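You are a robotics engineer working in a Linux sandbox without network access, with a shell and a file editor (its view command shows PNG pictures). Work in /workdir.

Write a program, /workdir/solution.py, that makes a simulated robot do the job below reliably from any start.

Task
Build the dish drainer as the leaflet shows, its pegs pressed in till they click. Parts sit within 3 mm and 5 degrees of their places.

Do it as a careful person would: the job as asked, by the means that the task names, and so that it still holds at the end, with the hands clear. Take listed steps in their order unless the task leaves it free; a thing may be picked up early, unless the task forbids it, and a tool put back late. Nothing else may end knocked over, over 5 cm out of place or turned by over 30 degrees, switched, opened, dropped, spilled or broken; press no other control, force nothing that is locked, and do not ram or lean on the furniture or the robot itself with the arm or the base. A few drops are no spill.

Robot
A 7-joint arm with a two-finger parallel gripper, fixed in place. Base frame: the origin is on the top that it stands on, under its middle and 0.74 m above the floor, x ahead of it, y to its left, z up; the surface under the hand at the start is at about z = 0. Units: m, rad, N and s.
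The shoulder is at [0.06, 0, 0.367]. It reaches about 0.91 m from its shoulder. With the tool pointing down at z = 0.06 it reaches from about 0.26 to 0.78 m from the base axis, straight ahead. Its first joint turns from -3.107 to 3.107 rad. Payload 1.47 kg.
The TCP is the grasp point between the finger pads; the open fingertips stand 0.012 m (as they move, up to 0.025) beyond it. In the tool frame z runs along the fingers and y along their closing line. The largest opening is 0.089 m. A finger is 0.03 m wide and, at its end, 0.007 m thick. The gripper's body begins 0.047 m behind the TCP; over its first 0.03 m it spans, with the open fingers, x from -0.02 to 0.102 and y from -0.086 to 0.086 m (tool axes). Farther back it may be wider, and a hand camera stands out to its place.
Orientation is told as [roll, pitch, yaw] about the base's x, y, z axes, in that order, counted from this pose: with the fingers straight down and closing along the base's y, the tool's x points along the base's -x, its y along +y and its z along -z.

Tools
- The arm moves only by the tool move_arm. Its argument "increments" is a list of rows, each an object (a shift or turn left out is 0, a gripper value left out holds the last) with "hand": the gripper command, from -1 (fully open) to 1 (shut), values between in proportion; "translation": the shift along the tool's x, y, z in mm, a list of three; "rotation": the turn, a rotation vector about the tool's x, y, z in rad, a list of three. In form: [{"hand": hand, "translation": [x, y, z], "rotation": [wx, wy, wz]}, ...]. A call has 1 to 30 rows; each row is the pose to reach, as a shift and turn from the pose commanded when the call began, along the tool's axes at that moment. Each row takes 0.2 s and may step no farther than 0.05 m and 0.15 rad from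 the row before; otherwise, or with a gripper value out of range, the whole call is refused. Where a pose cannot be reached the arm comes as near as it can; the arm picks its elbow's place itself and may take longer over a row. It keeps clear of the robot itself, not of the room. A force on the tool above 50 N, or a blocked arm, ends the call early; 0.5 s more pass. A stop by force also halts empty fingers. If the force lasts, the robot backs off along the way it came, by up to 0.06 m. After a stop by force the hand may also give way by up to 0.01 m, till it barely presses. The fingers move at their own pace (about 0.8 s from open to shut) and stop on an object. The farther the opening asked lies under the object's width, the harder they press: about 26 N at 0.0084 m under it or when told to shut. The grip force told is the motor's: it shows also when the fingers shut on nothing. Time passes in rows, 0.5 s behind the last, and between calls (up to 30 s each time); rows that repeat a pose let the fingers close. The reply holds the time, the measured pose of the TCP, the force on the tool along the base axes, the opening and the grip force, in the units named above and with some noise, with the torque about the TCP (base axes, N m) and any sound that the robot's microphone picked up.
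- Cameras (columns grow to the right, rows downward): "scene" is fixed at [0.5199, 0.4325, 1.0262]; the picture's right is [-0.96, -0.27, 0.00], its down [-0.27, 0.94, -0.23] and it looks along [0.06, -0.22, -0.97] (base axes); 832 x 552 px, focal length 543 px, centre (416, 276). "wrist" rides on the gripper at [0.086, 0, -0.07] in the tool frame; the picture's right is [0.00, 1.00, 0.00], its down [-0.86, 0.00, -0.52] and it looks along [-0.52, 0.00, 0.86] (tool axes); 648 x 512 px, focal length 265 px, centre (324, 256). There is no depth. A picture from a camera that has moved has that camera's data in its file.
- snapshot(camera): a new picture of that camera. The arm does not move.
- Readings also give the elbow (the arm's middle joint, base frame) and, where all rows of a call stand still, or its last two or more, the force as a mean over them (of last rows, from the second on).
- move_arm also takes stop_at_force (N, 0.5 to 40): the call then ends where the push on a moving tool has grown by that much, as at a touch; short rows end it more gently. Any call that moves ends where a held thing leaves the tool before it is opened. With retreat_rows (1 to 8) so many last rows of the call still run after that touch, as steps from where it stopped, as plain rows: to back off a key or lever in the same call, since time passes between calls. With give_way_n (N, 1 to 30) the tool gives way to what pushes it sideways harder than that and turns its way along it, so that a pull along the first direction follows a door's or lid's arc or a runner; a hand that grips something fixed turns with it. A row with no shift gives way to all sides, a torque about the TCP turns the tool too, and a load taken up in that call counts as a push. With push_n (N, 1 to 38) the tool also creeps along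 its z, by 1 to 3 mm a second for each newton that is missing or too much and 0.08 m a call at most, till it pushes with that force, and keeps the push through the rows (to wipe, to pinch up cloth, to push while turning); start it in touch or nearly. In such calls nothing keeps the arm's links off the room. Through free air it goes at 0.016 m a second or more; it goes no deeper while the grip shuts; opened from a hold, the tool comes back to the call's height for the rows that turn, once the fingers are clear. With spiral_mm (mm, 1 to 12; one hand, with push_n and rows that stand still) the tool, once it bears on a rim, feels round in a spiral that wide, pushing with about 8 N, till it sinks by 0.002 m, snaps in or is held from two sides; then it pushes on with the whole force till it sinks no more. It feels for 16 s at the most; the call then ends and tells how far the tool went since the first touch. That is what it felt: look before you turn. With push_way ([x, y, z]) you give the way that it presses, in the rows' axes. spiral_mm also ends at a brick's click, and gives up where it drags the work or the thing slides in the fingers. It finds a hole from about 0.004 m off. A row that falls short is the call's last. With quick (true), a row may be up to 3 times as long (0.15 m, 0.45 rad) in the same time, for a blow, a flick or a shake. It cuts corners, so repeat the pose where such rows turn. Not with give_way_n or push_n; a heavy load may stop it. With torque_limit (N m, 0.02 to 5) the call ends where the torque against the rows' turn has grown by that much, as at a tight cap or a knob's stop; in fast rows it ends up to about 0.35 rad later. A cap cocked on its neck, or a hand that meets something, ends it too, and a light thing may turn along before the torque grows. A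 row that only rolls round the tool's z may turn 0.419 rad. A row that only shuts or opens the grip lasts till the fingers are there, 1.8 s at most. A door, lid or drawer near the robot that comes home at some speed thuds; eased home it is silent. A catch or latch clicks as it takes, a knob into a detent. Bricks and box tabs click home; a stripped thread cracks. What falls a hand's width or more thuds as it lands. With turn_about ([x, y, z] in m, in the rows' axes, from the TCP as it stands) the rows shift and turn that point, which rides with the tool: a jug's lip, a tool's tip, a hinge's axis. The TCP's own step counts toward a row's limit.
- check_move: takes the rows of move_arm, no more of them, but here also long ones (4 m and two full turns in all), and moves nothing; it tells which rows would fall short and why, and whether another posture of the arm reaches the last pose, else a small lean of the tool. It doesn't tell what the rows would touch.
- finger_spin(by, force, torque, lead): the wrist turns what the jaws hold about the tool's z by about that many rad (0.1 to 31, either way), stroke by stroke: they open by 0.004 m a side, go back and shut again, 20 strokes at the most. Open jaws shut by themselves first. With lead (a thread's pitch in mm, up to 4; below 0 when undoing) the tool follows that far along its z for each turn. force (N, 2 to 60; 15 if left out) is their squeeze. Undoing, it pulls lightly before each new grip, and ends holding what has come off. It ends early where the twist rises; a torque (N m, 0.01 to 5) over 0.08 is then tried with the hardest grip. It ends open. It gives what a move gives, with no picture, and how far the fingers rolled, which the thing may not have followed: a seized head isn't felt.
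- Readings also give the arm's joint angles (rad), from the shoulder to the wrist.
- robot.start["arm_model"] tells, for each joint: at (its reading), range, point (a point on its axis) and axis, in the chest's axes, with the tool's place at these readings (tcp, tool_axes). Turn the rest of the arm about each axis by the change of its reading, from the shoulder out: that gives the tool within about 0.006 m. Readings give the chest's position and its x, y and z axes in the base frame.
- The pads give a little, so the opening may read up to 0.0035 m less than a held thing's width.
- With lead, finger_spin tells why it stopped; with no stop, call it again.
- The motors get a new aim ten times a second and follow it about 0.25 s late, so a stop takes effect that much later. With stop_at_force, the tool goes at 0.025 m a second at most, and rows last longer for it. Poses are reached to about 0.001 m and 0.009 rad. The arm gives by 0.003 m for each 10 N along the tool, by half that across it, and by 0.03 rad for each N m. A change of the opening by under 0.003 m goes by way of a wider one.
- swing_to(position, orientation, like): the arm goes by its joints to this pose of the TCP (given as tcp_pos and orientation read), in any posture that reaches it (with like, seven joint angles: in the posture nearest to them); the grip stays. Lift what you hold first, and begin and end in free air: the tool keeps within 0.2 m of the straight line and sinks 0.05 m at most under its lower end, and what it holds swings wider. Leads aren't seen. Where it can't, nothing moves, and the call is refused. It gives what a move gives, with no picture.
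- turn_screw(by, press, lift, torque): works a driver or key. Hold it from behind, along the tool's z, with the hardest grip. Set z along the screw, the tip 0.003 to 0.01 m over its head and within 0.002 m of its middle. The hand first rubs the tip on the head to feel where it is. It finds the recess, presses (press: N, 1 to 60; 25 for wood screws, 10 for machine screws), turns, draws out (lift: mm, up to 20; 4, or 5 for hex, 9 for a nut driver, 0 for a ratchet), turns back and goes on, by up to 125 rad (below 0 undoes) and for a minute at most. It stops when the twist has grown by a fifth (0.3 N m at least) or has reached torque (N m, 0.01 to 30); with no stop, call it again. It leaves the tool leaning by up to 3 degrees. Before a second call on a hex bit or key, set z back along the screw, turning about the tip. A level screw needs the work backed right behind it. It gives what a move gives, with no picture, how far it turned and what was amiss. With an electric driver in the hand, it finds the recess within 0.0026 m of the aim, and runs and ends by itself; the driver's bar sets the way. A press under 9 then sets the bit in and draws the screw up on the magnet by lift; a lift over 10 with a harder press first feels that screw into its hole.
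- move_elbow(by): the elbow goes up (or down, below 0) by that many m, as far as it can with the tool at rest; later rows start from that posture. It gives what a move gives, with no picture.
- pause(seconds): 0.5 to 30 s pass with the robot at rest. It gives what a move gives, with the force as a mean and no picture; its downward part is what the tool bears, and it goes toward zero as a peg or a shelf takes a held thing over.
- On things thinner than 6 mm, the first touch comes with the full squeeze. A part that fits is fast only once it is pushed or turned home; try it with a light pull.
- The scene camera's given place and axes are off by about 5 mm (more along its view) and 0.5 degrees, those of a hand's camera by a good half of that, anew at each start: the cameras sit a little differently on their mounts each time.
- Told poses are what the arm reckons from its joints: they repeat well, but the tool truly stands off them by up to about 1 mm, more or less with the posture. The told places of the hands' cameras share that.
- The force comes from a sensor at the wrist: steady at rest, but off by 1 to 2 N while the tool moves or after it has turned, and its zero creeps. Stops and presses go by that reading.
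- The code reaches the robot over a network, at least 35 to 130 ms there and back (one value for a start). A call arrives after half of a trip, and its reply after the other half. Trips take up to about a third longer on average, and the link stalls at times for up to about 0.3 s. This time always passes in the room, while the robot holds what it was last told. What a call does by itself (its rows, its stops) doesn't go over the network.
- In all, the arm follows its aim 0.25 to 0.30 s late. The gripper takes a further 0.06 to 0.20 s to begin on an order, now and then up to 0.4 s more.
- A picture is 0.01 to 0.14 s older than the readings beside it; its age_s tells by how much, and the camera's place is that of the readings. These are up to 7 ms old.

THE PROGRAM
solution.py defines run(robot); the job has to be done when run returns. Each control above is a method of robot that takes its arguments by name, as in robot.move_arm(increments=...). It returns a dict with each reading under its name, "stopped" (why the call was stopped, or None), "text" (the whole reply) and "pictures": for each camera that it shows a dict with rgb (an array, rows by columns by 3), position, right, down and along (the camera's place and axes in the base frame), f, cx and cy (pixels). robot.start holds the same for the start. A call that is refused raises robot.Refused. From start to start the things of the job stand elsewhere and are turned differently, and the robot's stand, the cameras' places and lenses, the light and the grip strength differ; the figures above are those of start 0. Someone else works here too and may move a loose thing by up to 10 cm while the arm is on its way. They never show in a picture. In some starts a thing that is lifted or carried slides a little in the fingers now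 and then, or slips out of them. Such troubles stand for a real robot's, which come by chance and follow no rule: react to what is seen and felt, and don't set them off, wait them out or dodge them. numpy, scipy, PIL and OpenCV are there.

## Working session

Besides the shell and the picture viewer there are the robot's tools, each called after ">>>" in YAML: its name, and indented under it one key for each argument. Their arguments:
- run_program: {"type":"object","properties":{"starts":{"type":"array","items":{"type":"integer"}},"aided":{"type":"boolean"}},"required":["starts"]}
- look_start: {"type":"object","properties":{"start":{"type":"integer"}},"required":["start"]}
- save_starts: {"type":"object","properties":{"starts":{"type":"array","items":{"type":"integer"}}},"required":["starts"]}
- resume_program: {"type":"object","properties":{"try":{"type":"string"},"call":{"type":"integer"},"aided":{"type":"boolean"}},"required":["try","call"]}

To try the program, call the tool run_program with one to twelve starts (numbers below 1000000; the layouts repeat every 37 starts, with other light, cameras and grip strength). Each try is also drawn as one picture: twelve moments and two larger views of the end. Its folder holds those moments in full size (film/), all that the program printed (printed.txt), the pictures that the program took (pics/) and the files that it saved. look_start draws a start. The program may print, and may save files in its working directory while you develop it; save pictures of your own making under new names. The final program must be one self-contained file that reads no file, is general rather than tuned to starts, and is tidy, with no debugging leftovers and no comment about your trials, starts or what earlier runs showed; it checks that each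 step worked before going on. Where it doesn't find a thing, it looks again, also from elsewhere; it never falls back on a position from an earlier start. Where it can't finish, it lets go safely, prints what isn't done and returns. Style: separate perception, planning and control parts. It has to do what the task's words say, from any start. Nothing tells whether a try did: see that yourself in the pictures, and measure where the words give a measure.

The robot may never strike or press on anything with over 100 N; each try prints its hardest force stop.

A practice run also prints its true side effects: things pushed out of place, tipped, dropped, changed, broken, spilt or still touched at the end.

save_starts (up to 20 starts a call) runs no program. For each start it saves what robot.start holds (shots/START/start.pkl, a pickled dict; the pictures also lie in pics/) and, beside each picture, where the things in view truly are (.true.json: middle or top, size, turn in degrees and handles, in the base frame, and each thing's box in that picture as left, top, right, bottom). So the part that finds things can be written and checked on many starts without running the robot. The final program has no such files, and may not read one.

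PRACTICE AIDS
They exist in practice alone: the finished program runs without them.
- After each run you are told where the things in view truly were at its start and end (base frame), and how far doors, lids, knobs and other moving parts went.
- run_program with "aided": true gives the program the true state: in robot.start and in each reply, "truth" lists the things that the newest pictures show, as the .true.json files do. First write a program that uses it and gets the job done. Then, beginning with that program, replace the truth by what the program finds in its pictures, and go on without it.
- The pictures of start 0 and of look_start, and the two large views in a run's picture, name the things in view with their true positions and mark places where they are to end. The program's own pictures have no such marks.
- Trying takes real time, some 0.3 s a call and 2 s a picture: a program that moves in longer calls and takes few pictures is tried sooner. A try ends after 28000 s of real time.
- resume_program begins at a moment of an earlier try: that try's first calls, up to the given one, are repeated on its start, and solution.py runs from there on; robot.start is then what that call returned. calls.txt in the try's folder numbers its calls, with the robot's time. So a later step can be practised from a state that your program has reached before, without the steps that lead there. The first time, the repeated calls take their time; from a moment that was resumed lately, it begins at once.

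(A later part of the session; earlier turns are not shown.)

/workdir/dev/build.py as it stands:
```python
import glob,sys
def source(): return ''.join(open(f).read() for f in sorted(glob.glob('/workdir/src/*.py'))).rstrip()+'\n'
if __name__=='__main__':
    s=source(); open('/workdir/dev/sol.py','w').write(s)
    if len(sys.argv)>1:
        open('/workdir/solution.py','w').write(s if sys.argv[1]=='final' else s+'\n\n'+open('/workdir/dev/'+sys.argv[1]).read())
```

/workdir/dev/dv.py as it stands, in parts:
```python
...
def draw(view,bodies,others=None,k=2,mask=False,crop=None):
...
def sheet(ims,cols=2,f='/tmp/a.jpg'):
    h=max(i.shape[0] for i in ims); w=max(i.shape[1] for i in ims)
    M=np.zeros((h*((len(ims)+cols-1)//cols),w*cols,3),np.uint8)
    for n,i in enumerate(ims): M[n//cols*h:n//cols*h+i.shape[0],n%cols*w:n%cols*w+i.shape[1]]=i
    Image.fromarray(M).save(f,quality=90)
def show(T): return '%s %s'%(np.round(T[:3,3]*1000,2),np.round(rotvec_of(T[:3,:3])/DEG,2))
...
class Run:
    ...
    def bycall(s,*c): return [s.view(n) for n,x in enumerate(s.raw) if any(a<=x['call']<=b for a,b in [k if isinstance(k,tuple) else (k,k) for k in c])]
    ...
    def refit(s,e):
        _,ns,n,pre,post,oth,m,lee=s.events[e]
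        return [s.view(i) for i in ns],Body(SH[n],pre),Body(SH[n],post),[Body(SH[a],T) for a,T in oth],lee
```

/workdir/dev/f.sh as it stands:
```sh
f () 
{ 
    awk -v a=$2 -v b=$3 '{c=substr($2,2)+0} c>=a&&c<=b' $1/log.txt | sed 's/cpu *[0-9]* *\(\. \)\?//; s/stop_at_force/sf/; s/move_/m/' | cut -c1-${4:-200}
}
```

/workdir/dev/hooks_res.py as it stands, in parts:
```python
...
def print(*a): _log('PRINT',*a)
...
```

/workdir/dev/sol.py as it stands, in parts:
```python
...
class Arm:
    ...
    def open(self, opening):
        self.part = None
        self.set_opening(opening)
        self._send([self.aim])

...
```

```bash
cd /workdir/dev; cat hooks.py; cat dv.py; cat sm.py
```

```text
# ---------------------------------------------------------------- development hooks
import sys as _sys, time as _time, pickle as _pickle, traceback as _tb, builtins as _bi
_L=open('log.txt','w'); _T0=_time.process_time(); _S={'truth':[],'n':0,'t':0,'calls':0}
_NM={'rail':'slotted rail','fin':'plate fin','pot':'cutlery pot','peg':'cup peg','base':'drainer base'}
def _log(*a): _bi.print('%5.1f c%d cpu%3.0f'%(_S['t'],_S['calls'],_time.process_time()-_T0),*a,file=_L,flush=True)
def print(*a): _log('PRINT',*a)
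def _p(T): return '%s %s'%(np.round(T[:3,3]*1000,1).tolist(),np.round(rotvec_of(T[:3,:3])/DEG,1).tolist())
def _err(b):
    c=[t for t in _S['truth'] if t['name']==_NM.get(b.shape.name)]
    if not c: return ''
    t=min(c,key=lambda t:np.linalg.norm(b.middle-t['centre']))
    return 'err %s tilt %.1f/%s'%(np.round((b.middle-t['centre'])*1000,1).tolist(),math.degrees(math.acos(min(1,b.pose[2,2]))),t['tilt'])
class _Robot:
    def __init__(s,r): s.r=r; s.start=r.start; s.Refused=r.Refused
    def __getattr__(s,n):
        def f(**k):
            r=getattr(s.r,n)(**k); _S['calls']+=1
            if r.get('truth'): _S['truth']=r['truth']
            if 't' in r and r['t'] is not None: _S['t']=r['t']
            if n=='snapshot': _S['n']+=1; _S['pic']=r['pictures']
            elif n!='check_move':
                ex=[l.replace('the force on the tool changed by as much as was asked','FORCE').split('; the commanded')[0][:150] for l in r['text'].split('\n') if not l.startswith(('t:','tcp_pos','orient','ft_','wrist_t','width','gripper_f','joint','elbow','chest','mean')) and l]
                _log('   .',n[:5],len(k.get('increments',[])),{a:b for a,b in k.items() if a in('stop_at_force','push_n','spiral_mm','give_way_n')} or '',r['tcp_pos'],'F',r['ft_force'],'w',r['width'],r['gripper_force'],'q3',r['joint angles'][2],*ex)
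            return r
        return f
_views=[]; _RAW=open('raw.bin','wb')
def _stash(a): o=_RAW.tell(); _RAW.write(np.ascontiguousarray(a,np.uint8).tobytes()); _RAW.flush(); return (o,a.shape)
def _wrap(owner,name,after,before=None):
    f=owner[name] if isinstance(owner,dict) else getattr(owner,name)
    def g(*a,**k):
        if before: before(*a,**k)
        r=f(*a,**k)
        if after: after(r,*a,**k)
        return r
    if isinstance(owner,dict): owner[name]=g
    else: setattr(owner,name,g)
def _onlook(v,arm,m):
    v.n=len(_views); _views.append(dict(pic=dict(_S['pic']['wrist'],rgb=_stash(_S['pic']['wrist']['rgb'])),tool=v.tool,w=arm.opening,truth=_S['truth'],call=_S['calls']))
_wrap(Arm,'look',_onlook)
_events=[]
def _state(sc): return dict(mount=sc.mount.error,bodies=[(b.shape.name,b.pose) for b in sc.others() if b is not None])
def _pre_refit(b,views,others,*a,**k): _S['pre']=b.pose
def _onrefit(r,b,views,others,leeway,*a,**k):
    d=inverse(_S['pre'])@b.pose
    if _sys._getframe(2).f_code.co_name in('refit_held','<listcomp>') or (b.shape is BASE and _S.get('lastbase')==_S['calls']): return
    if b.shape is BASE: _S['lastbase']=_S['calls']
    _events.append(('refit',[v.n for v in views],b.shape.name,_S['pre'],b.pose,[(o.shape.name,o.pose) for o in others],views[0].mount.error,leeway))
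    _log('REFIT e%d'%(len(_events)-1),_sys._getframe(2).f_code.co_name,b.shape.name,'%.2f'%r,'d',np.round((b.middle-apply(_S['pre'],b.shape.middle))*1000,1).tolist(),np.round(rotvec_of(d[:3,:3])/DEG,1).tolist(),_err(b))
_wrap(globals(),'refit',_onrefit,_pre_refit)
_wrap(Scene,'calibrate',lambda r,s,*a:_log('CALIB',r,_p(s.base.pose),'mount',_p(s.mount.error)))
def _onfind(r,s,views,*a,**k):
    _events.append(('find',[v.n for v in views],_state(s)))
    _log('FOUND e%d'%(len(_events)-1),{sh.name:s.missing(sh) for sh in STEPS if s.missing(sh)})
    key=[(id(b),b.pose.tobytes()) for b in s.parts]
    if key!=_S.get('key'):
        al={(t['name'],tuple(t['centre'])):t for v in views for t in _views[v.n]['truth']}; keep=_S['truth']; _S['truth']=list(al.values())
        for b in s.parts: _log('     ',b.shape.name,'%.2f'%likeness(b,views,s.others(b)),np.round(b.middle*1000).tolist(),_err(b))
        _S['truth']=keep
    _S['key']=key
_wrap(Scene,'find_parts',_onfind)
def _onplan(r,pl,shape):
    if isinstance(r,Drag): return _log('PLAN e%d DRAG'%(len(_events)-1),r.part.shape.name,np.round(r.part.middle*1000).tolist(),_p(r.poses[0]),'to',np.round(r.poses[-1][:3,3]*1000).tolist())
    part=r.part; g=r.grasp; yl=lambda T:(lambda y,l:(round(y/DEG),np.round(l[:2]/DEG).tolist()))(*pl.kinematics.yaw_and_lean(T))
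    _log('PLAN e%d'%(len(_events)-1),part.shape.name,np.round(part.middle*1000).tolist(),'hold',np.round(g.hold[:3,3]*1000).tolist(),'depth %.0f cant %.0f open %.0f'%(g.depth/MM,g.cant/DEG,g.opening/MM),'pick',yl(part.pose@g.entry),'place',yl(r.goal@g.hold),'' if r.seat in SEATS else 'STOPOVER %s'%_p(r.seat.pose))
_wrap(Planner,'next_plan',_onplan,lambda pl,shape:_events.append(('plan',_state(pl.scene))))
def _oninspect(r,b):
    out=[]
    for s in SEATS:
        for p in b.scene.parts:
            if b.scene.sits_in(p,s,0.02,0.3):
                o,a=misfit(p,b.scene.seat_pose(s)); out.append('%s%s/%.1f'%(p.shape.name,np.round(o*1000,1).tolist(),a/DEG))
    _log('INSPECT',*out)
_wrap(Observer,'inspect',_oninspect)
_wrap(Handler,'insert',lambda r,b,p,*a,**k:_log('INSERT',r,p.part.shape.name,np.round(misfit(p.part,b.scene.seat_pose(p.seat))[0]*1000,1).tolist(),'clicked' if b.arm.clicked else ''))
def _onhand(r,part,view,others,*a):
    _events.append(('refit',[view.n],part.shape.name,_S['preh'],part.pose,[(o.shape.name,o.pose) for o in others],view.mount.error,None))
    _log('HELD e%d'%(len(_events)-1),part.shape.name,'%.2f'%likeness(part,[view],others),'d',np.round((part.middle-apply(_S['preh'],part.shape.middle))*1000,1).tolist(),_err(part))
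_wrap(globals(),'refit_held',_onhand,lambda part,*a:_S.update(preh=part.pose))
_wrap(Scene,'follow_board',lambda r,s,*a:(not r or np.linalg.norm(s.base.middle-_S['preb'])>0.002) and _log('BOARD',r,np.round((s.base.middle-_S['preb'])*1000,1).tolist(),_err(s.base)),lambda s,*a:_S.update(preb=s.base.middle))
def _onobs(v,o):
    if o.scene.base is None: return
    for t in _S['truth']:
        c=[b for b in o.scene.others() if _NM.get(b.shape.name)==t['name']]
        if c and t['name']!='drainer base' and not o.arm.part:
            d=min(np.linalg.norm(b.middle-t['centre']) for b in c); k=(t['name'],tuple(t['centre']))
            if d>0.009 and k not in _S: _S[k]=1; _log('TRUTH elsewhere',t['name'],t['centre'],t['yaw'],t['tilt'])
_wrap(Observer,'look',_onobs)
def _onsend(r,arm,poses,**k):
    _L.seek(_L.tell()-1); _L.write(' lag %s\n'%np.round((arm.pose-arm.aim)[:3,3]*1000,1).tolist())
_wrap(Arm,'_send',_onsend)
_wrap(Arm,'swing',_onsend)
_run=run
def run(robot):
    try: _run(_Robot(robot))
    except Exception: _log(_tb.format_exc()); _bi.print(_tb.format_exc()[-600:])
    finally: _log('END'); _pickle.dump((_views,_events,{k:v for k,v in robot.start.items() if k!='pictures'}),open('dump.pkl','wb'))
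import sys,pickle,glob,time,json,os
sys.path.insert(0,'/workdir/dev')
import build; open('/workdir/dev/sol.py','w').write(build.source())
import sol
from sol import *
from PIL import Image
np.set_printoptions(precision=4,suppress=True,linewidth=170)
_s=pickle.load(open('/workdir/shots/0/start.pkl','rb'))
def campose(p): return frame(p['position'],Rotation.from_matrix(np.column_stack([p[k] for k in ('right','down','along')])).as_matrix())
CAM=inverse(frame(_s['tcp_pos'],Rotation.from_euler('xyz',_s['orientation']).as_matrix()@FINGERS_DOWN))@campose(_s['pictures']['wrist'])
def mkview(p,mount,w=0.0888):
    v=View(p,campose(p)@inverse(CAM),w,mount); v.raw=p['rgb']; return v
def draw(view,bodies,others=None,k=2,mask=False,crop=None):
    im=cv2.resize(view.raw,None,fx=k,fy=k,interpolation=cv2.INTER_CUBIC)
    if mask:
        m=cv2.resize(view.free.reshape(view.size[::-1]).astype(np.uint8),None,fx=k,fy=k,interpolation=0); im[m==0]=im[m==0]*0.7+[0,0,70]
    for b in bodies:
        if b.shape.edges is None: continue
        t=Trace(b,view,[o for o in (bodies if others is None else others) if o is not b],3)
        ok=(t.weights*np.exp(-0.5*(t.offsets/0.9)**2)).max(axis=1) if len(t.index) else []
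        for p,o in zip(t.pixels,ok):
            q=((p+0.5)*k-0.5)*16; cv2.circle(im,(int(q[0]),int(q[1])),20,(0,255,0) if o>0.5 else (255,0,0),-1,cv2.LINE_AA,4)
    if crop: im=im[crop[1]*k:crop[3]*k,crop[0]*k:crop[2]*k]
    return im
def sheet(ims,cols=2,f='/tmp/a.jpg'):
    h=max(i.shape[0] for i in ims); w=max(i.shape[1] for i in ims)
    M=np.zeros((h*((len(ims)+cols-1)//cols),w*cols,3),np.uint8)
    for n,i in enumerate(ims): M[n//cols*h:n//cols*h+i.shape[0],n%cols*w:n%cols*w+i.shape[1]]=i
    Image.fromarray(M).save(f,quality=90)
def show(T): return '%s %s'%(np.round(T[:3,3]*1000,2),np.round(rotvec_of(T[:3,:3])/DEG,2))
def nominal(by):
    B=[Body(BASE,frame((0.53,by,0.023)))]
    B+=[Body(RAIL,frame((x,by,0.008),turn(Z*90*DEG))) for x in (0.33,0.272)]
    B+=[Body(FIN,frame((0.734+0.034*k,by+0.015,0.017))) for k in range(5)]
    B+=[Body(POT,frame((0.198,by-0.025,0.008)))]
    B+=[Body(PEG,frame((0.43-0.058*k,by+0.152,0.008))) for k in range(5)]
    return B
def dimfit(make,p0,poses,views,others,blurs=(3,2,1.3,0.8,0.8),sig=3,boxes=None):
    """make(p)->edges array; fits p (mm) with bodies fixed at poses"""
    p=np.array(p0,float)
    def body(p,T):
        s=Shape.__new__(Shape); s.edges=make(p); s.boxes=boxes if boxes is not None else np.array([box((900,901),(0,1),(0,1))]); s.middle=np.zeros(3); return Body(s,T)
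    for blur in blurs:
        N=np.eye(len(p))/sig**2; r=-(p-p0)/sig**2; sup=np.zeros(2)
        for T in poses:
            b=body(p,T); oth=[o for o in others if np.abs(o.pose-T).max()>1e-9]
            bs=[body(p+1e-4*e,T) for e in np.eye(len(p))]
            for v in views:
                t=Trace(b,v,oth,math.ceil(2.5*blur))
                if not len(t.index): continue
                miss,w,_,_=t.equations(blur); sup+=t.support()
                eye=apply(inverse(T),v.pose[:3,3])
                J=np.array([((v.project(apply(T,outline_samples(x.shape,eye)[0][t.index]))[0]-t.pixels)*t.normals).sum(1)/1e-4 for x in bs]).T
                N+=(J.T*w)@J; r-=(J.T*w)@miss
        p=p+np.linalg.solve(N,r)
    return np.round(p,2),round(sup[0]/sup[1],2)
def jointmount(B,V,m,n=4):
    for blur in (2,1.3,0.8,0.8)[:n]:
        N=np.eye(6)*1e3; r=np.zeros(6)
        for b in B:
            for v in V:
                t=Trace(b,v,[o for o in B if o is not b],math.ceil(2.5*blur))
                miss,w,_,J=t.equations(blur); N+=(J.T*w)@J; r-=(J.T*w)@miss
        d=np.linalg.solve(N,r); m.error=m.error@frame(d[:3],turn(d[3:]))
def survey(s,run='008'):
    S=pickle.load(open(f'/workdir/runs/{run}_start{s}/shots.pkl','rb')); m=Mount()
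    V=[mkview(x[2]['pictures']['wrist'],m) for x in S]
    T={}
    for x in S:
        for t in x[2]['truth']: T[(t['name'],tuple(t['centre']))]=t
    return V,m,list(T.values())

SH={s.name:s for s in (BASE,RAIL,FIN,POT,PEG,COMB,PEG_HOLDER)}
class Run:
    def __init__(s,name):
        d=glob.glob(f'/workdir/runs/{name}')[0]; s.raw,s.events,s.start=pickle.load(open(d+'/dump.pkl','rb')); s.mount=Mount(); s.cache={}; s.dir=d
        for e in s.events:
            if e[0]=='find': s.mount.error=e[2]['mount']; break
    def view(s,n):
        if n not in s.cache:
            x=s.raw[n]
            if isinstance(x['pic']['rgb'],tuple): o,sh=x['pic']['rgb']; x['pic']['rgb']=np.fromfile(s.dir+'/raw.bin',np.uint8,int(np.prod(sh)),offset=o).reshape(sh)
            v=View(x['pic'],x['tool'],x['w'],s.mount); v.raw=x['pic']['rgb']; v.n=n; v.truth=x['truth']; s.cache[n]=v
        return s.cache[n]
    def bycall(s,*c): return [s.view(n) for n,x in enumerate(s.raw) if any(a<=x['call']<=b for a,b in [k if isinstance(k,tuple) else (k,k) for k in c])]
    def scene(s,e):
        ev=s.events[e]; st=ev[2] if ev[0]=='find' else ev[1]; sc=Scene(); sc.mount=s.mount
        for n,T in st['bodies']:
            b=Body(SH[n],T)
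            if n=='base': sc.base=b
            elif b.shape in STEPS: sc.parts.append(b)
            else: sc.holders.append(b)
        return sc
    def refit(s,e):
        _,ns,n,pre,post,oth,m,lee=s.events[e]
        return [s.view(i) for i in ns],Body(SH[n],pre),Body(SH[n],post),[Body(SH[a],T) for a,T in oth],lee
"""summary of a batch: python sm.py 010"""
import sys,glob,re
for d in sorted(glob.glob(f'/workdir/runs/{sys.argv[1]}_*'),key=lambda d:int(d.split('start')[1])):
    try: L=open(d+'/log.txt').read().split('\n')
    except OSError: print(d,'no log'); continue
    print('==',d.split('_')[-1],[l for l in L if l.endswith('END')])
    n=0
    for l in L:
        if re.search(r'PRINT|BOARD|DRAG|STOPOVER|NOPLAN|TRUTH|leant|blocked|out of reach|Error|thud|pop|FOUND e\d+ \{.+\}|stops so',l):
            n+=1
            if n<=int(sys.argv[2]) if len(sys.argv)>2 else 12: print('  ',re.sub(r'cpu *\d+ ','',l)[:210])
```

```bash
cd /workdir/dev; cat > /tmp/t1.py <<'E'
from dv import *
R=Run('020_start67')
V,pre,post,oth,lee=R.refit(3)
print(show(pre.pose),show(post.pose))
print([ (t['name'],t['centre'],t['yaw'],t['tilt']) for t in V[0].truth if 'rail' in t['name'] or 'base' in t['name']])
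W=R.bycall((46,64))
sheet([draw(V[0],[post],oth,k=1)]+[W[i].raw for i in (0,2,7)],2)
E
cp /tmp/t1.py t1.py; ./py t1.py; cd ../runs; grep -h "HELD" 01[1-9]_*/log.txt 020_*/log.txt | sed 's/.*HELD e[0-9]* //' | python3 -c "
import sys,re,collections,ast
D=collections.defaultdict(list)
for l in sys.stdin:
    m=re.match(r'(\w+) ([\d.]+) d (\[.*?\]) err (\[.*?\]) tilt ([\d.]+)/(\d+)',l)
    if m: D[m[1]].append((ast.literal_eval(m[3])[2]-ast.literal_eval(m[4])[2],int(m[6])))
for k,v in D.items():
    print(k,len(v),sorted([(round(a),b) for a,b in v if a<-3.5]))
"
```

```text
[564.48 -35.94  49.76] [0.51 1.03 1.17] [562.15 -33.83  30.78] [4.02 2.85 2.  ]
[('slotted rail', [0.563, -0.035, 0.045], -178.0, 6), ('slotted rail', [0.274, 0.029, 0.022], -90.0, 0), ('drainer base', [0.535, 0.024, 0.024], -178.0, 0)]
rail 70 [(-19, 6)]
fin 163 [(-25, 4), (-24, 3), (-17, 4), (-16, 4), (-13, 0), (-13, 0), (-11, 1), (-9, 4), (-8, 1), (-8, 1), (-8, 3), (-8, 9), (-7, 0), (-7, 1), (-7, 1), (-7, 1), (-7, 1), (-7, 2), (-6, 0), (-6, 1), (-6, 1), (-6, 1), (-6, 1), (-5, 0), (-5, 0), (-5, 1), (-5, 3), (-4, 0), (-4, 1), (-4, 3)]
pot 29 [(-11, 1), (-6, 1)]
peg 143 [(-12, 0)]
```

View /tmp/a.jpg

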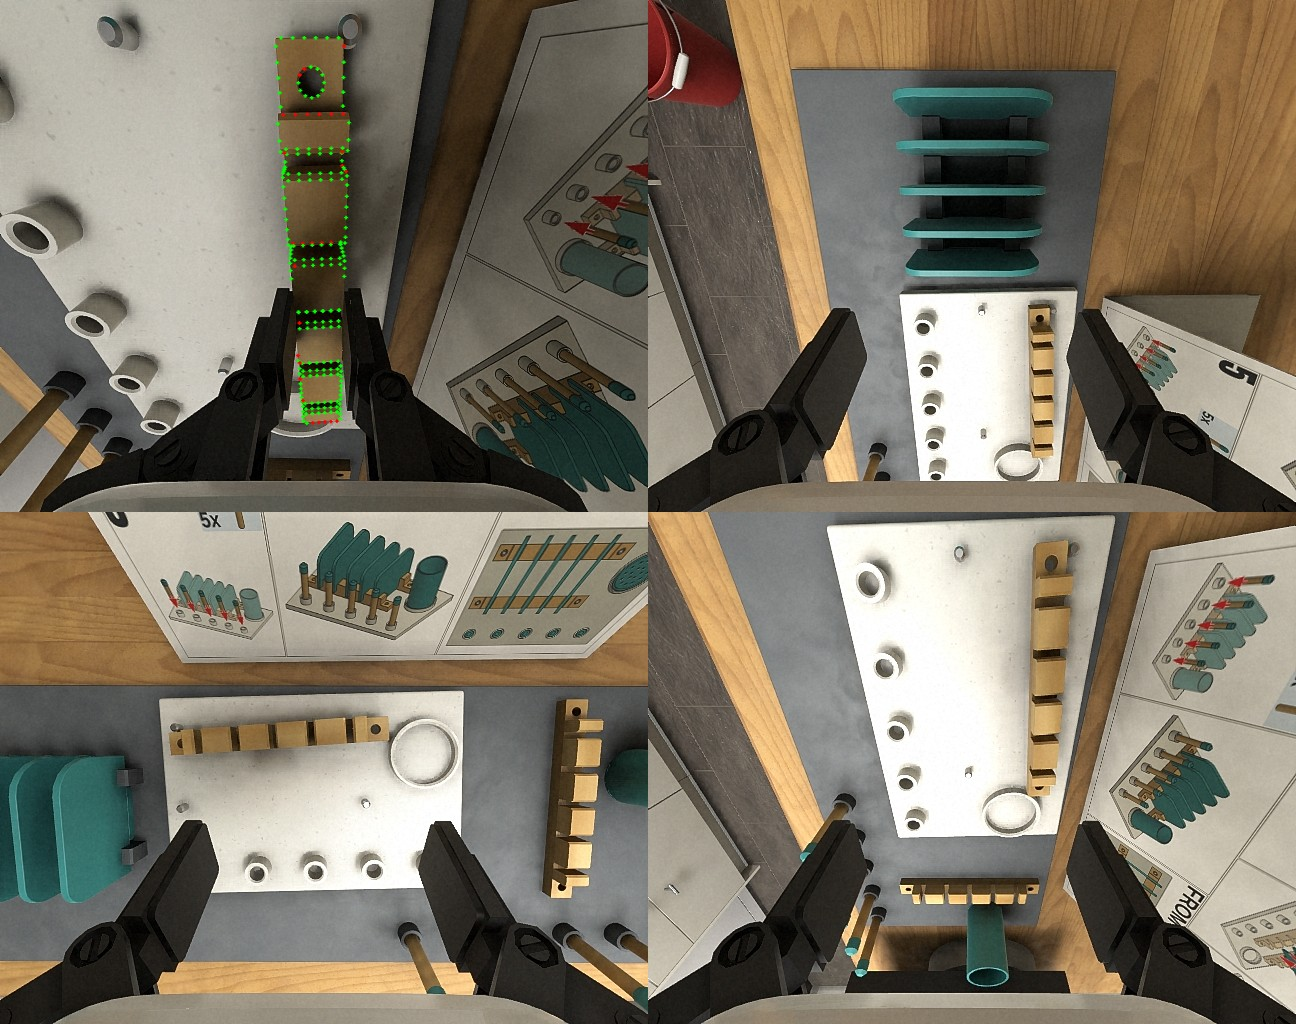

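```bash
cd /workdir/runs; . ../dev/f.sh; f 020_start67 60 260 200 | grep -v " m [0-9]\| swing \| peg 0\.\| fin 0\.\| pot 0\." | head -70
```

```text
101.8 c64 REFIT e5 refitted base 0.71 d [8.6, -5.3, -0.2] [0.0, 0.0, 0.2] err [-0.6, 0.4, -2.1] tilt 0.0/0
101.8 c64 BOARD True [8.6, -5.3, -0.2] err [-0.6, 0.4, -2.1] tilt 0.0/0
101.8 c64 FOUND e6 {}
101.8 c64 rail 0.76 [280.0, 25.0, 21.0] err [-0.4, 0.2, -0.7] tilt 0.7/0
101.8 c64 rail 0.57 [577.0, -41.0, 26.0] err [-0.7, -1.0, -16.8] tilt 176.2/3
101.8 c64 PLAN e7 rail [577.0, -41.0, 26.0] hold [0.0, 0.0, -15.0] depth 10 cant 0 open 38 pick (184, [-2.0, 3.0]) place (182, [-50.0, -1.0]) STOPOVER [60.0, 145.7, 11.4] [130.0, 0.0, 0.0]
131.4 c68 TRUTH elsewhere slotted rail [0.578, -0.04, 0.043] -176.0 3
131.4 c68 REFIT e8 check_before_taking rail 0.38 d [-0.1, 1.3, -0.4] [0.1, 0.3, 0.6] err [-0.8, 0.3, -17.2] tilt 176.4/3
148.2 c79 TRUTH elsewhere slotted rail [0.599, 0.175, 0.019] -179.0 90
170.6 c97 REFIT e9 refitted base 0.77 d [0.0, -0.0, 0.1] [0.0, 0.0, 0.0] err [-0.6, 0.4, -2.0] tilt 0.0/0
170.6 c97 FOUND e10 {}
170.6 c97 rail 0.75 [280.0, 25.0, 22.0] err [-0.2, 0.3, -0.3] tilt 0.6/0
170.6 c97 rail 0.77 [599.0, 175.0, 18.0] err [0.1, 0.1, -0.6] tilt 89.6/90
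170.6 c97 PLAN e11 rail [599.0, 175.0, 18.0] hold [0.0, 27.0, 14.0] depth 9 cant 0 open 44 pick (181, [0.0, 0.0]) place (362, [-55.0, -2.0]) STOPOVER [60.0, 143.0, -8.7] [35.0, 0.0, 0.0]
188.4 c101 REFIT e12 check_before_taking rail 0.79 d [-0.3, 0.2, -0.2] [0.2, -0.0, 0.0] err [-0.1, 0.3, -0.8] tilt 89.8/90
194.0 c105 PRINT Looking again: the rail slipped out of the fingers.
200.3 c110 TRUTH elsewhere slotted rail [0.599, 0.177, 0.019] -179.0 90
222.5 c128 REFIT e13 refitted base 0.74 d [-0.1, 0.3, -0.1] [0.0, 0.0, -0.1] err [-0.7, 0.6, -2.1] tilt 0.0/0
222.5 c128 FOUND e14 {}
222.5 c128 rail 0.74 [280.0, 26.0, 21.0] err [-0.4, 0.6, -0.5] tilt 0.8/0
222.5 c128 rail 0.77 [599.0, 177.0, 19.0] err [0.2, 0.1, -0.4] tilt 89.8/90
222.5 c128 PLAN e15 rail [599.0, 177.0, 19.0] hold [0.0, 27.0, 14.0] depth 9 cant 0 open 44 pick (181, [0.0, -0.0]) place (362, [-55.0, -2.0]) STOPOVER [60.0, 143.0, -8.7] [35.0, 0.0, 0.0]
238.2 c132 REFIT e16 check_before_taking rail 0.80 d [-0.7, -0.0, -0.7] [0.4, 0.0, 0.2] err [-0.6, 0.1, -1.1] tilt 90.1/90
267.4 c144 TRUTH elsewhere slotted rail [0.598, 0.169, 0.022] 2.0 0
288.1 c162 REFIT e17 refitted base 0.77 d [0.0, -0.3, -0.0] [0.0, 0.0, 0.0] err [-0.6, 0.3, -2.1] tilt 0.0/0
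288.1 c162 FOUND e18 {}
288.1 c162 rail 0.73 [280.0, 25.0, 21.0] err [-0.3, 0.2, -0.7] tilt 0.7/0
288.1 c162 rail 0.73 [598.0, 169.0, 21.0] err [0.1, 0.1, -0.7] tilt 0.5/0
288.1 c162 PLAN e19 rail [598.0, 169.0, 21.0] hold [34.0, 0.0, 31.0] depth 22 cant 0 open 38 pick (182, [0.0, 0.0]) place (182, [0.0, 0.0]) 
300.8 c166 REFIT e20 check_before_taking rail 0.78 d [0.3, 0.1, 0.3] [-0.3, -0.1, 0.0] err [0.4, 0.3, -0.4] tilt 0.1/0
310.0 c172 HELD e21 rail 0.78 d [-0.1, -0.1, -0.3] err [-0.2, 0.4, -0.7] tilt 0.2/0
310.0 c172 REFIT e22 refitted base 0.61 d [0.4, 0.1, 0.4] [0.0, 0.0, -0.0] err [-0.2, 0.4, -1.7] tilt 0.0/0
314.0 c175 INSERT True rail [0.1, -0.9, -0.3] 
318.2 c180 REFIT e23 refitted base 0.62 d [-0.1, 1.3, -0.2] [0.0, 0.0, 0.2] err [-0.4, 1.7, -1.9] tilt 0.0/0
318.2 c180 REFIT e24 check_seated rail 0.77 d [0.1, -0.6, 0.4] [0.1, 0.2, -0.2] err [-0.0, 1.4, -0.3] tilt 0.2/0
318.2 c180 PLAN e25 rail [280.0, 26.0, 22.0] hold [34.0, 0.0, 31.0] depth 22 cant -7 open 41 pick (90, [-0.0, 8.0]) place (182, [0.0, 0.0]) 
324.0 c184 REFIT e26 check_before_taking rail 0.80 d [0.0, -0.7, -0.1] [0.5, 0.1, -0.0] err [-0.0, 0.1, -0.4] tilt 1.2/0
335.6 c190 HELD e27 rail 0.81 d [0.4, 0.2, 0.9] err [0.0, -0.1, -0.9] tilt 0.3/0
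335.6 c190 REFIT e28 refitted base 0.57 d [0.1, -1.4, -0.0] [0.0, 0.0, -0.2] err [-0.3, 0.4, -1.9] tilt 0.0/0
339.9 c193 INSERT True rail [-0.2, -0.5, -0.0] 
344.1 c198 REFIT e29 refitted base 0.65 d [-0.8, 0.2, -0.1] [0.0, 0.0, -0.0] err [-1.1, 0.5, -2.0] tilt 0.0/0
344.1 c198 REFIT e30 check_seated rail 0.80 d [0.0, -0.4, 0.0] [0.1, -0.1, 0.1] err [-0.4, 0.3, -0.8] tilt 0.1/0
344.1 c198 PLAN e31 fin [741.0, 41.0, 47.0] hold [0.0, 0.0, 64.0] depth 30 cant 0 open 17 pick (90, [0.0, -0.0]) place (92, [0.0, 0.0]) 
358.8 c207 REFIT e34 refitted base 0.56 d [0.8, -0.2, 0.1] [0.0, 0.0, -0.0] err [-0.3, 0.4, -1.9] tilt 0.0/0
361.5 c209 INSERT True fin [0.6, -0.3, -1.1] 
366.4 c214 REFIT e35 refitted base 0.62 d [0.2, -0.4, 0.1] [0.0, 0.0, -0.0] err [-0.1, -0.1, -1.8] tilt 0.0/0
366.4 c214 PLAN e37 fin [776.0, 40.0, 47.0] hold [0.0, 0.0, 64.0] depth 30 cant 0 open 17 pick (90, [0.0, -0.0]) place (92, [0.0, 0.0]) 
382.2 c224 REFIT e40 refitted base 0.50 d [-0.2, 0.6, -0.1] [0.0, 0.0, 0.0] err [-0.3, 0.6, -1.9] tilt 0.0/0
384.9 c226 INSERT True fin [-0.1, -0.2, -1.6] 
389.3 c231 REFIT e41 refitted base 0.59 d [-0.4, -0.3, -0.3] [0.0, 0.0, -0.0] err [-0.7, 0.2, -2.2] tilt 0.0/0
389.3 c231 PLAN e43 fin [810.0, 41.0, 47.0] hold [0.0, 0.0, 64.0] depth 30 cant -8 open 21 pick (270, [0.0, -8.0]) place (272, [0.0, 0.0]) 
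405.2 c241 PRINT Looking again: the fin is stuck.
```

```bash
cd /workdir/dev; ls -lt | head -40; cat mk.sh inject.py 2>/dev/null | head -80; nproc; free -g
```

```text
total 228
-rw-r--r-- 1 agent agent 95712 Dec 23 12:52 sol.py
-rw-r--r-- 1 agent agent   310 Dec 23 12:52 t1.py
-rw-r--r-- 1 agent agent 15162 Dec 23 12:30 hooks_res.py
-rw-r--r-- 1 agent agent  1462 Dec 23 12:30 mkres.py
-rw-r--r-- 1 agent agent  7283 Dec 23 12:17 hooks_stop.py
-rwxr-xr-x 1 agent agent   456 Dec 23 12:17 mkstop.sh
-rw-r--r-- 1 agent agent  1276 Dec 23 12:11 pl.py
-rw-r--r-- 1 agent agent  8930 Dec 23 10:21 hooks_inj.py
-rw-r--r-- 1 agent agent   612 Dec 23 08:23 sm.py
-rw-r--r-- 1 agent agent  1893 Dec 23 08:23 inject.py
-rw-r--r-- 1 agent agent  6978 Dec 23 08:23 hooks.py
-rw-r--r-- 1 agent agent  1149 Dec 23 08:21 t_hand.py
-rw-r--r-- 1 agent agent  5346 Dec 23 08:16 dv.py
-rwxr-xr-x 1 agent agent   256 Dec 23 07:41 mk.sh
-rw-r--r-- 1 agent agent   463 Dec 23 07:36 t.py
-rw-r--r-- 1 agent agent   609 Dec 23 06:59 bm.py
-rw-r--r-- 1 agent agent   166 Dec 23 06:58 f.sh
drwxr-xr-x 2 agent agent  4096 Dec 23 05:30 __pycache__
-rw-r--r-- 1 agent agent  1091 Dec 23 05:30 exp2.py
-rwxr-xr-x 1 agent agent   107 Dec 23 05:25 py
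-rw-r--r-- 1 agent agent   358 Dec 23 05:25 build.py
-rw-r--r-- 1 agent agent  3346 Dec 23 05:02 exp1.py
-rw-r--r-- 1 agent agent  1931 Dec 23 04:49 vis.py
-rw-r--r-- 1 agent agent  2130 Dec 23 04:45 kin.py
-rw-r--r-- 1 agent agent   660 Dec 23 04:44 mont.py
-rw-r--r-- 1 agent agent  1924 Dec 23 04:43 lib0.py
#!/bin/sh
# mk.sh MAX SEED EARLY POOL
cd /workdir/dev; (cat hooks.py; echo "INJ_MAX=$1; INJ_SEED=$2; INJ_EARLY=$3; INJ_POOL=$4"; cat inject.py) > hooks_inj.py; ./py build.py hooks_inj.py; ./py -c "import ast;ast.parse(open('/workdir/solution.py').read())"

# ---------------------------------------------------------------- injected drops (development only)
_INJ={'left':INJ_MAX,'rng':None,'taken':{}}
_take0=Handler.take
def _take(self,part,grasp):
    if _INJ['rng'] is None:
        r=_INJ['rng']=np.random.default_rng(int(self.arm.robot.start['pictures']['wrist']['rgb'].astype(np.int64).sum())+INJ_SEED)
        pool=[(n,k) for n,c in INJ_POOL for k in range(c)]
        _INJ['which']=[pool[i] for i in r.choice(len(pool),INJ_MAX,replace=False)]
    _take0(self,part,grasp)
    key=(part.shape.name,STEPS[part.shape]-len(self.scene.open_seats(part.shape)))
    _INJ['now']=key in _INJ['which']
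    if _INJ['now']: _INJ['which'].remove(key)
Handler.take=_take
_carry0=Handler.carry
def _carry(self,pose):
    if not _INJ.get('now'): return _carry0(self,pose)
    _INJ['now']=False; arm=self.arm; tool=pose@arm.hold; r=_INJ['rng']
    route=self.planner.carry_route(arm.aim,tool,arm.opening,arm.part,arm.hold); poses=arm.line(arm.aim,route[0],0.02)+route[1:]+arm.line(route[-1],tool,0.02)
    i=int(r.integers(3)) if r.random()<INJ_EARLY else int(r.integers(len(poses)+1))
    poses=([arm.aim]*2+poses+poses[-1:]*2)[:i+2] if i==0 else (poses+poses[-1:]*2)[:i+1]
    if len(poses)>30: arm._send(poses[:-25]); poses=poses[-25:]
    back=inverse(arm.aim); wide=float(np.clip(1-2*(arm.opening+0.007)/FULL_OPENING,-1,1))
    rows=[{'hand':wide if k>=len(poses)-2 else arm.command,'translation':((back@p)[:3,3]/MM).tolist(),'rotation':rotvec_of((back@p)[:3,:3]).tolist()} for k,p in enumerate(poses)]
    name=arm.part.shape.name; part=arm.part; arm.part=None
    arm._call(arm.robot.move_arm,increments=rows+rows[-1:]*3 if len(rows)<27 else rows); arm.aim=poses[-1]; arm.command=arm.sent=wide
    part.pose=arm.pose@inverse(arm.hold)
    raise Trouble('INJECTED drop of %s at row %d %s'%(name,i,np.round(part.middle,3).tolist()))
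Handler.carry=_carry
2
               total        used        free      shared  buff/cache   available
Mem:               3           0           3           0           0           3
Swap:              0           0           0
```

```bash
cd /workdir/runs; . ../dev/f.sh; f 020_start64 96 110 220; echo; f 020_start67 231 243 220; echo;  f 020_start62 268 281 220; echo; f 020_start63 176 188 220
```

```text
156.4 c96 swing 0  [0.5873, 0.0487, 0.1633] F [0.0, -0.2, -0.1] w 0.0179 0.1 q3 0.003 lag [0.3, 0.2, 0.4]
156.4 c97 REFIT e23 refitted base 0.69 d [-0.2, 0.6, -0.3] [0.0, 0.0, 0.0] err [-0.4, 0.3, -2.1] tilt 0.0/0
156.4 c97 REFIT e24 check_seated fin 0.76 d [-0.2, -0.4, -0.3] [0.2, -0.3, -0.1] err [-0.6, -0.1, -1.4] tilt 0.4/0
156.4 c97 PLAN e25 fin [802.0, 95.0, 47.0] hold [0.0, 0.0, 64.0] depth 30 cant -8 open 21 pick (270, [0.0, -8.0]) place (270, [0.0, 0.0]) 
159.1 c98 m 1  [0.5872, 0.0486, 0.163] F [0.1, 0.0, 0.1] w 0.0208 0.1 q3 0.003 lag [0.2, 0.1, 0.1]
161.2 c99 swing 0  [0.7931, 0.095, 0.1622] F [0.1, 0.0, -0.1] w 0.0208 0.0 q3 0.012 lag [-0.5, 0.8, -0.7]
162.2 c100 m 1  [0.7951, 0.0944, 0.1314] F [0.3, -0.1, 1.1] w 0.0208 0.1 q3 0.016 lag [1.5, 0.2, 3.4]
163.0 c101 m 1  [0.7933, 0.0941, 0.1278] F [0.2, -0.2, 0.2] w 0.0208 0.0 q3 0.016 lag [-0.3, -0.1, -0.2]
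163.0 c102 REFIT e26 check_before_taking fin 0.82 d [-0.3, 0.3, -0.0] [-0.2, 0.3, 0.0] err [-0.2, -0.1, -0.7] tilt 0.1/0
164.5 c103 m 2  [0.795, 0.0947, 0.1161] F [0.4, 0.0, -0.2] w 0.0208 0.0 q3 0.014 lag [-0.3, -0.1, -0.0]
166.8 c104 m 8 {'sf': 8} [0.8012, 0.0946, 0.0813] F [-0.3, -0.3, 0.0] w 0.0208 0.0 q3 0.016 lag [0.5, -0.3, 0.8]
168.1 c105 m 1  [0.7994, 0.0943, 0.0802] F [-2.9, -0.6, 1.3] w 0.0083 5.9 q3 0.017 lag [-1.3, -0.6, -0.3]
169.5 c106 m 2 {'sf': 8} [0.7967, 0.0958, 0.0853] F [-0.1, 0.0, 0.2] w 0.0067 0.2 q3 0.021 stopped in row 2: FORCE lag [0.0, 0.0, 0.0]
171.0 c107 m 1  [0.7968, 0.0951, 0.0859] F [-0.7, -0.7, 0.7] w 0.0067 1.9 q3 0.019 lag [0.1, -0.7, 0.6]
172.5 c108 m 1  [0.7967, 0.0952, 0.0858] F [0.1, 0.2, 0.0] w 0.0216 0.1 q3 0.019 lag [0.0, -0.6, 0.5]
172.5 c108 PRINT Looking again: the fin is stuck.
173.8 c109 m 1  [0.7967, 0.0952, 0.0858] F [-0.3, -0.1, 0.0] w 0.0317 0.0 q3 0.019 lag [0.0, -0.6, 0.5]
176.3 c110 m 9 {'sf': 20} [0.7909, 0.0954, 0.1307] F [0.0, -0.1, -0.1] w 0.0317 0.1 q3 0.023 lag [-0.1, -0.3, 0.8]

389.3 c231 REFIT e41 refitted base 0.59 d [-0.4, -0.3, -0.3] [0.0, 0.0, -0.0] err [-0.7, 0.2, -2.2] tilt 0.0/0
389.3 c231 REFIT e42 check_seated fin 0.67 d [-0.4, -0.0, -1.3] [0.2, -0.2, -0.0] err [-0.1, 0.4, -2.5] tilt 0.3/0
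389.3 c231 PLAN e43 fin [810.0, 41.0, 47.0] hold [0.0, 0.0, 64.0] depth 30 cant -8 open 21 pick (270, [0.0, -8.0]) place (272, [0.0, 0.0]) 
391.9 c232 m 1  [0.6004, -0.0094, 0.1802] F [0.1, -0.3, 0.4] w 0.0209 0.0 q3 -0.033 lag [0.1, 0.4, -0.0]
396.1 c233 swing 0  [0.8015, 0.0411, 0.1811] F [0.0, 0.1, 0.0] w 0.0209 0.1 q3 0.056 lag [-0.2, 0.4, 0.9]
397.3 c234 m 2  [0.8016, 0.0409, 0.1279] F [0.0, 0.2, -0.3] w 0.0209 0.1 q3 0.056 lag [-0.1, 0.2, 0.2]
397.3 c235 REFIT e44 check_before_taking fin 0.84 d [0.0, 0.0, -0.1] [-0.1, 0.2, -0.0] err [0.1, -0.2, -1.1] tilt 0.0/0
398.5 c236 m 2  [0.8039, 0.0408, 0.1166] F [0.1, 0.2, 0.0] w 0.0209 0.2 q3 0.056 lag [0.2, 0.0, 0.9]
400.7 c237 m 8 {'sf': 8} [0.8085, 0.0406, 0.0795] F [0.0, -0.8, 0.0] w 0.0209 0.1 q3 0.054 lag [0.0, -0.1, 0.3]
401.7 c238 m 1  [0.8071, 0.0406, 0.0792] F [-2.8, -1.2, 1.3] w 0.0084 5.5 q3 0.056 lag [-1.4, -0.1, 0.0]
403.2 c239 m 2 {'sf': 8} [0.804, 0.0412, 0.0842] F [-2.3, 0.1, -0.6] w 0.006 16.8 q3 0.058 stopped in row 2: FORCE lag [0.0, 0.0, 0.0]
404.0 c240 m 1  [0.804, 0.0411, 0.0843] F [-2.5, 0.8, -1.0] w 0.006 17.2 q3 0.059 lag [0.0, -0.1, 0.1]
405.2 c241 m 1  [0.8054, 0.0407, 0.0856] F [0.0, 0.4, -0.1] w 0.0209 0.1 q3 0.056 lag [1.4, -0.5, 1.4]
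405.2 c241 PRINT Looking again: the fin is stuck.
406.2 c242 m 1  [0.8054, 0.0408, 0.0856] F [0.0, 0.1, -0.1] w 0.0307 0.2 q3 0.056 lag [1.4, -0.4, 1.4]
408.9 c243 m 10 {'sf': 20} [0.7992, 0.0402, 0.1293] F [-0.1, 0.6, -0.1] w 0.0307 0.1 q3 0.061 lag [0.3, -1.0, 0.4]

432.2 c268 m 6 {'sf': 12} [0.3719, 0.232, 0.1213] F [-0.2, 0.2, -0.2] w 0.0156 22.6 q3 0.014 lag [0.4, 0.2, -0.1]
435.3 c269 m 12  [0.5878, 0.1549, 0.1416] F [0.2, -0.3, 0.2] w 0.0156 22.1 q3 -0.096 lag [0.2, -0.0, 0.2]
435.3 c270 HELD e67 peg 0.68 d [-0.7, -0.7, -2.9] err [-2.1, -0.7, -3.7] tilt 1.4/1
435.3 c270 REFIT e68 refitted base 0.51 d [0.6, -1.0, 0.2] [0.0, 0.0, -0.1] err [0.0, -0.3, -1.5] tilt 0.0/0
436.6 c271 m 1  [0.5898, 0.1551, 0.1413] F [0.1, 0.0, 0.0] w 0.0156 21.3 q3 -0.096 lag [-0.1, 0.4, -0.3]
438.6 c272 m 7 {'sf': 8} [0.5908, 0.1544, 0.1223] F [-0.2, -0.2, -0.2] w 0.0156 22.3 q3 -0.091 stopped in row 7: FORCE lag [0.9, -0.3, 0.0]
439.8 c273 m 3 {'sf': 13} [0.5904, 0.155, 0.1139] F [1.1, -0.7, 5.3] w 0.0156 22.2 q3 -0.091 lag [1.7, -0.1, 3.4]
440.8 c274 m 2 {'sf': 20} [0.5904, 0.1549, 0.1084] F [0.8, -1.2, 7.7] w 0.0156 21.7 q3 -0.087 heard: snap lag [2.4, 0.2, 5.3]
440.8 c274 INSERT True peg [0.8, 0.2, -3.1] clicked
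442.3 c275 m 1  [0.5902, 0.1547, 0.1084] F [-0.8, 0.0, -3.4] w 0.0156 21.7 q3 -0.087 lag [-0.2, -0.2, -0.5]
444.6 c276 m 1  [0.5908, 0.1548, 0.1088] F [0.1, -0.4, -0.4] w 0.0274 0.0 q3 -0.086 lag [0.4, -0.1, -0.1]
446.2 c277 m 5  [0.5909, 0.1551, 0.1716] F [0.5, -0.1, -0.4] w 0.0274 0.0 q3 -0.094 lag [-0.5, -0.1, 0.7]
447.1 c278 m 1  [0.5912, 0.1552, 0.1859] F [0.1, -0.1, -0.4] w 0.0274 0.0 q3 -0.096 lag [-0.2, 0.0, 0.0]
448.0 c279 swing 0  [0.5785, 0.2036, 0.1857] F [0.5, 0.0, -0.5] w 0.0274 0.1 q3 -0.01 lag [0.2, 0.2, -0.2]
448.0 c280 REFIT e69 refitted base 0.56 d [-0.3, 1.4, -0.2] [0.0, 0.0, 0.1] err [-0.3, 1.1, -1.7] tilt 0.0/0
448.0 c280 REFIT e70 check_seated peg 0.65 d [0.7, -0.3, -2.5] [-0.4, 1.4, 0.0] err [-0.8, -0.0, -3.5] tilt 1.4/2
448.0 c280 PRINT Looking again: the peg doesn't look seated.
449.4 c281 m 1  [0.5786, 0.2035, 0.1857] F [0.3, -0.3, -0.2] w 0.0372 0.0 q3 -0.01 lag [0.3, 0.1, -0.2]

269.9 c176 HELD e51 peg 0.68 d [-1.8, -0.9, -2.3] err [-0.9, 0.1, -3.4] tilt 0.2/0
269.9 c176 REFIT e52 refitted base 0.68 d [0.2, -0.0, -0.2] [0.0, 0.0, 0.0] err [-0.3, 0.2, -1.8] tilt 0.0/0
271.2 c177 m 1  [0.6481, 0.1054, 0.1405] F [-0.3, -0.6, -0.3] w 0.0157 27.7 q3 -0.077 lag [0.1, 0.4, -0.1]
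273.3 c178 m 7 {'sf': 8} [0.6482, 0.1049, 0.12] F [-1.5, 0.2, -0.2] w 0.0157 28.3 q3 -0.073 stopped in row 7: FORCE lag [0.2, -0.1, 0.0]
274.5 c179 m 3 {'sf': 13} [0.6487, 0.105, 0.1134] F [-0.7, -0.5, 4.9] w 0.0157 28.5 q3 -0.072 lag [0.9, -0.1, 4.5]
275.6 c180 m 2 {'sf': 20} [0.6502, 0.1053, 0.1076] F [0.4, -0.7, 8.5] w 0.0157 27.8 q3 -0.07 heard: snap lag [3.3, 0.2, 7.2]
275.6 c180 INSERT True peg [2.7, 0.2, -2.3] clicked
277.2 c181 m 1  [0.6498, 0.1052, 0.1077] F [-0.9, -0.2, -3.7] w 0.0157 27.9 q3 -0.07 lag [-0.4, -0.1, -0.4]
279.1 c182 m 1  [0.6496, 0.1053, 0.1086] F [0.1, -0.2, 0.0] w 0.028 0.1 q3 -0.07 lag [-0.6, 0.0, 0.5]
280.7 c183 m 5  [0.6487, 0.1048, 0.171] F [0.0, -0.1, -0.2] w 0.028 0.0 q3 -0.075 lag [-0.8, -0.1, 0.9]
281.6 c184 m 1  [0.6489, 0.105, 0.1708] F [0.0, 0.2, -0.7] w 0.028 0.1 q3 -0.075 lag [-0.6, 0.1, 0.7]
282.5 c185 m 1  [0.6489, 0.1049, 0.1859] F [0.0, -0.1, -0.1] w 0.028 0.1 q3 -0.077 lag [-0.6, -0.0, 0.8]
283.5 c186 swing 0  [0.6366, 0.1534, 0.1846] F [0.2, -0.1, 0.1] w 0.028 0.1 q3 0.0 lag [-0.1, 0.1, -0.5]
283.5 c187 REFIT e53 refitted base 0.52 d [0.2, 0.7, -0.2] [0.0, 0.0, 0.2] err [-0.1, 1.0, -2.0] tilt 0.0/0
283.5 c187 REFIT e54 check_seated peg 0.65 d [1.2, -0.6, -2.5] [-0.2, 2.1, 0.0] err [-1.1, 0.8, -3.8] tilt 2.1/2
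283.5 c187 PRINT Looking again: the peg doesn't look seated.
284.9 c188 m 1  [0.6368, 0.1533, 0.1846] F [-0.3, 0.0, 0.0] w 0.0381 0.2 q3 0.0 lag [0.1, 0.0, -0.5]
```

```bash
cd /workdir/runs; python3 - <<'E'
import glob,re,collections
D=collections.defaultdict(list)
for d in sorted(glob.glob('01[1-9]_*')+glob.glob('020_*')):
    try: L=open(d+'/log.txt').read().split('\n')
    except OSError: continue
    for i,l in enumerate(L):
        m=re.search(r'PLAN e\d+ fin \[(\d+)\.0, .*?, (4\d)\.0\] hold (.*?) depth (\d+) cant (-?\d+)',l)
        if m and int(m[1])>720 and 'STOPOVER' not in l:
            out=[]
            for k,x in enumerate(L[i+1:i+40]):
                if 'PLAN' in x or 'HELD' in x or 'PRINT' in x:
                    h=re.search(r'HELD e\d+ fin [\d.]+ d \[.*?, .*?, (.*?)\] err \[.*?, .*?, (.*?)\]',x)
                    out.append('%.0f'%(float(h[1])-float(h[2])) if h else x.split('PRINT')[-1].replace(' Looking again: ','')[:22] if 'PRINT' in x else 'replan'); break
            D[(int(m[4]),abs(int(m[5])),d[:3])]+=out
for k in sorted(D): print(k,D[k])
E
```

```text
(15, 8, '011') ['replan']
(15, 8, '013') ['replan', '1']
(15, 8, '015') ['replan']
(15, 16, '011') ['replan', 'replan', 'replan', 'replan', 'replan', 'replan', 'replan', 'replan', 'replan', 'replan']
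(15, 16, '012') ['the arm fell short of ']
(15, 16, '013') ['-6', 'the fin is stuck.', '0', '3', '-8', '-1', '-6', '-8']
(15, 16, '014') ['0', '-0', '-7', '1', '1', '1', '-11']
(15, 16, '015') ['INJECTED drop of fin a', '-7', '-7', '-6', '-7', '-0', 'INJECTED drop of fin a']
(15, 20, '011') ['replan', 'replan']
(15, 20, '014') ['-0']
(15, 20, '015') ['INJECTED drop of fin a']
(15, 23, '011') ['no loose pot can be ta', 'no loose pot can be ta', 'the fin slipped out of', 'no loose pot can be ta', "the fin doesn't look s", 'no loose fin can be ta', 'replan', 'replan']
(15, 23, '013') ['the fin is stuck.', '0', '-1', '1', '-2', 'replan', '-1']
(15, 23, '014') ['-1', '-1', '-2', '-0']
(15, 23, '015') ['INJECTED drop of fin a', '-0', 'the fin slipped out of', 'INJECTED drop of fin a', '-1', 'INJECTED drop of fin a', 'INJECTED drop of fin a']
(15, 26, '011') ['no loose pot can be ta', 'no loose pot can be ta', 'no loose pot can be ta']
(15, 26, '012') ['the fin is stuck.', 'INJECTED drop of fin a']
(15, 26, '013') ['0', 'the fin is stuck.', 'the fin is stuck.', '-6', '-0']
(15, 26, '014') ['-4', '-2', '1', '-1']
(15, 26, '015') ['-2', '-2']
(15, 29, '011') ['no loose pot can be ta']
(15, 29, '013') ['the fin is stuck.', 'the fin is stuck.']
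(21, 8, '011') ['replan', 'replan', 'replan', 'replan', 'replan', 'replan', 'replan', 'the fin slipped out of', 'replan', 'replan', 'replan']
(21, 8, '012') ['replan']
(21, 8, '013') ['the fin is stuck.', '-4', 'the fin is stuck.', 'the fin is stuck.', 'the fin is stuck.', 'the fin is stuck.', '-1', 'the fin slipped out of', '2', 'the fin is stuck.', 'the fin is stuck.', '2', 'the fin is stuck.', '1', 'replan']
(21, 8, '014') ['replan', '1', '1', '2', '1', '-1', '1', '2', '-5']
(21, 8, '015') ['-1', '3', '1', '1', 'INJECTED drop of fin a', '1', 'INJECTED drop of fin a', '3']
(21, 12, '014') ['the fin is not where i']
(24, 16, '020') ['2', '-0', '-0', '3', '0', '0', '0', '0']
(24, 23, '020') ['-2']
(24, 26, '020') ['-6', '-3', '0', '-4', '-3', '-3', '-2']
(30, 0, '011') ['replan', 'replan', 'replan', 'replan', 'replan', 'replan', 'replan', 'replan', 'replan', 'replan', 'replan', 'replan', 'replan', 'replan', 'replan', 'replan', 'replan', 'replan', 'replan', 'replan', 'replan', 'replan']
(30, 0, '012') ['INJECTED drop of fin a', 'replan']
(30, 0, '013') ['1', '1', '2', '0', '-16', '0', '2', '-1', '0', '1', '3', '1', '2', '1', '1']
(30, 0, '014') ['-13', '-13', '0', '2', '-5', '2', '2', '0', '-0', '0', '0', '2', '1', '-7', '-0', '0']
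(30, 0, '015') ['2', 'INJECTED drop of fin a', '0', '-1', 'INJECTED drop of fin a', 'INJECTED drop of fin a', '0', 'INJECTED drop of fin a', 'INJECTED drop of fin a', '2', '1', '1', 'INJECTED drop of fin a', '3', 'the fin slipped out of', '1', '-0', '1']
(30, 0, '020') ['-0', '1', '1', '1', '1', 'the fin slipped out of', '1', '2', '2', '0', '1', '1', '1', '1', '2', '2']
(30, 4, '011') ['replan', 'replan']
(30, 4, '013') ['2', 'the fingers were held ', 'replan']
(30, 8, '020') ['-2', '2', '2', '4', 'the fin is stuck.', '1', '2', '2', 'the fin is stuck.', '-17']
```

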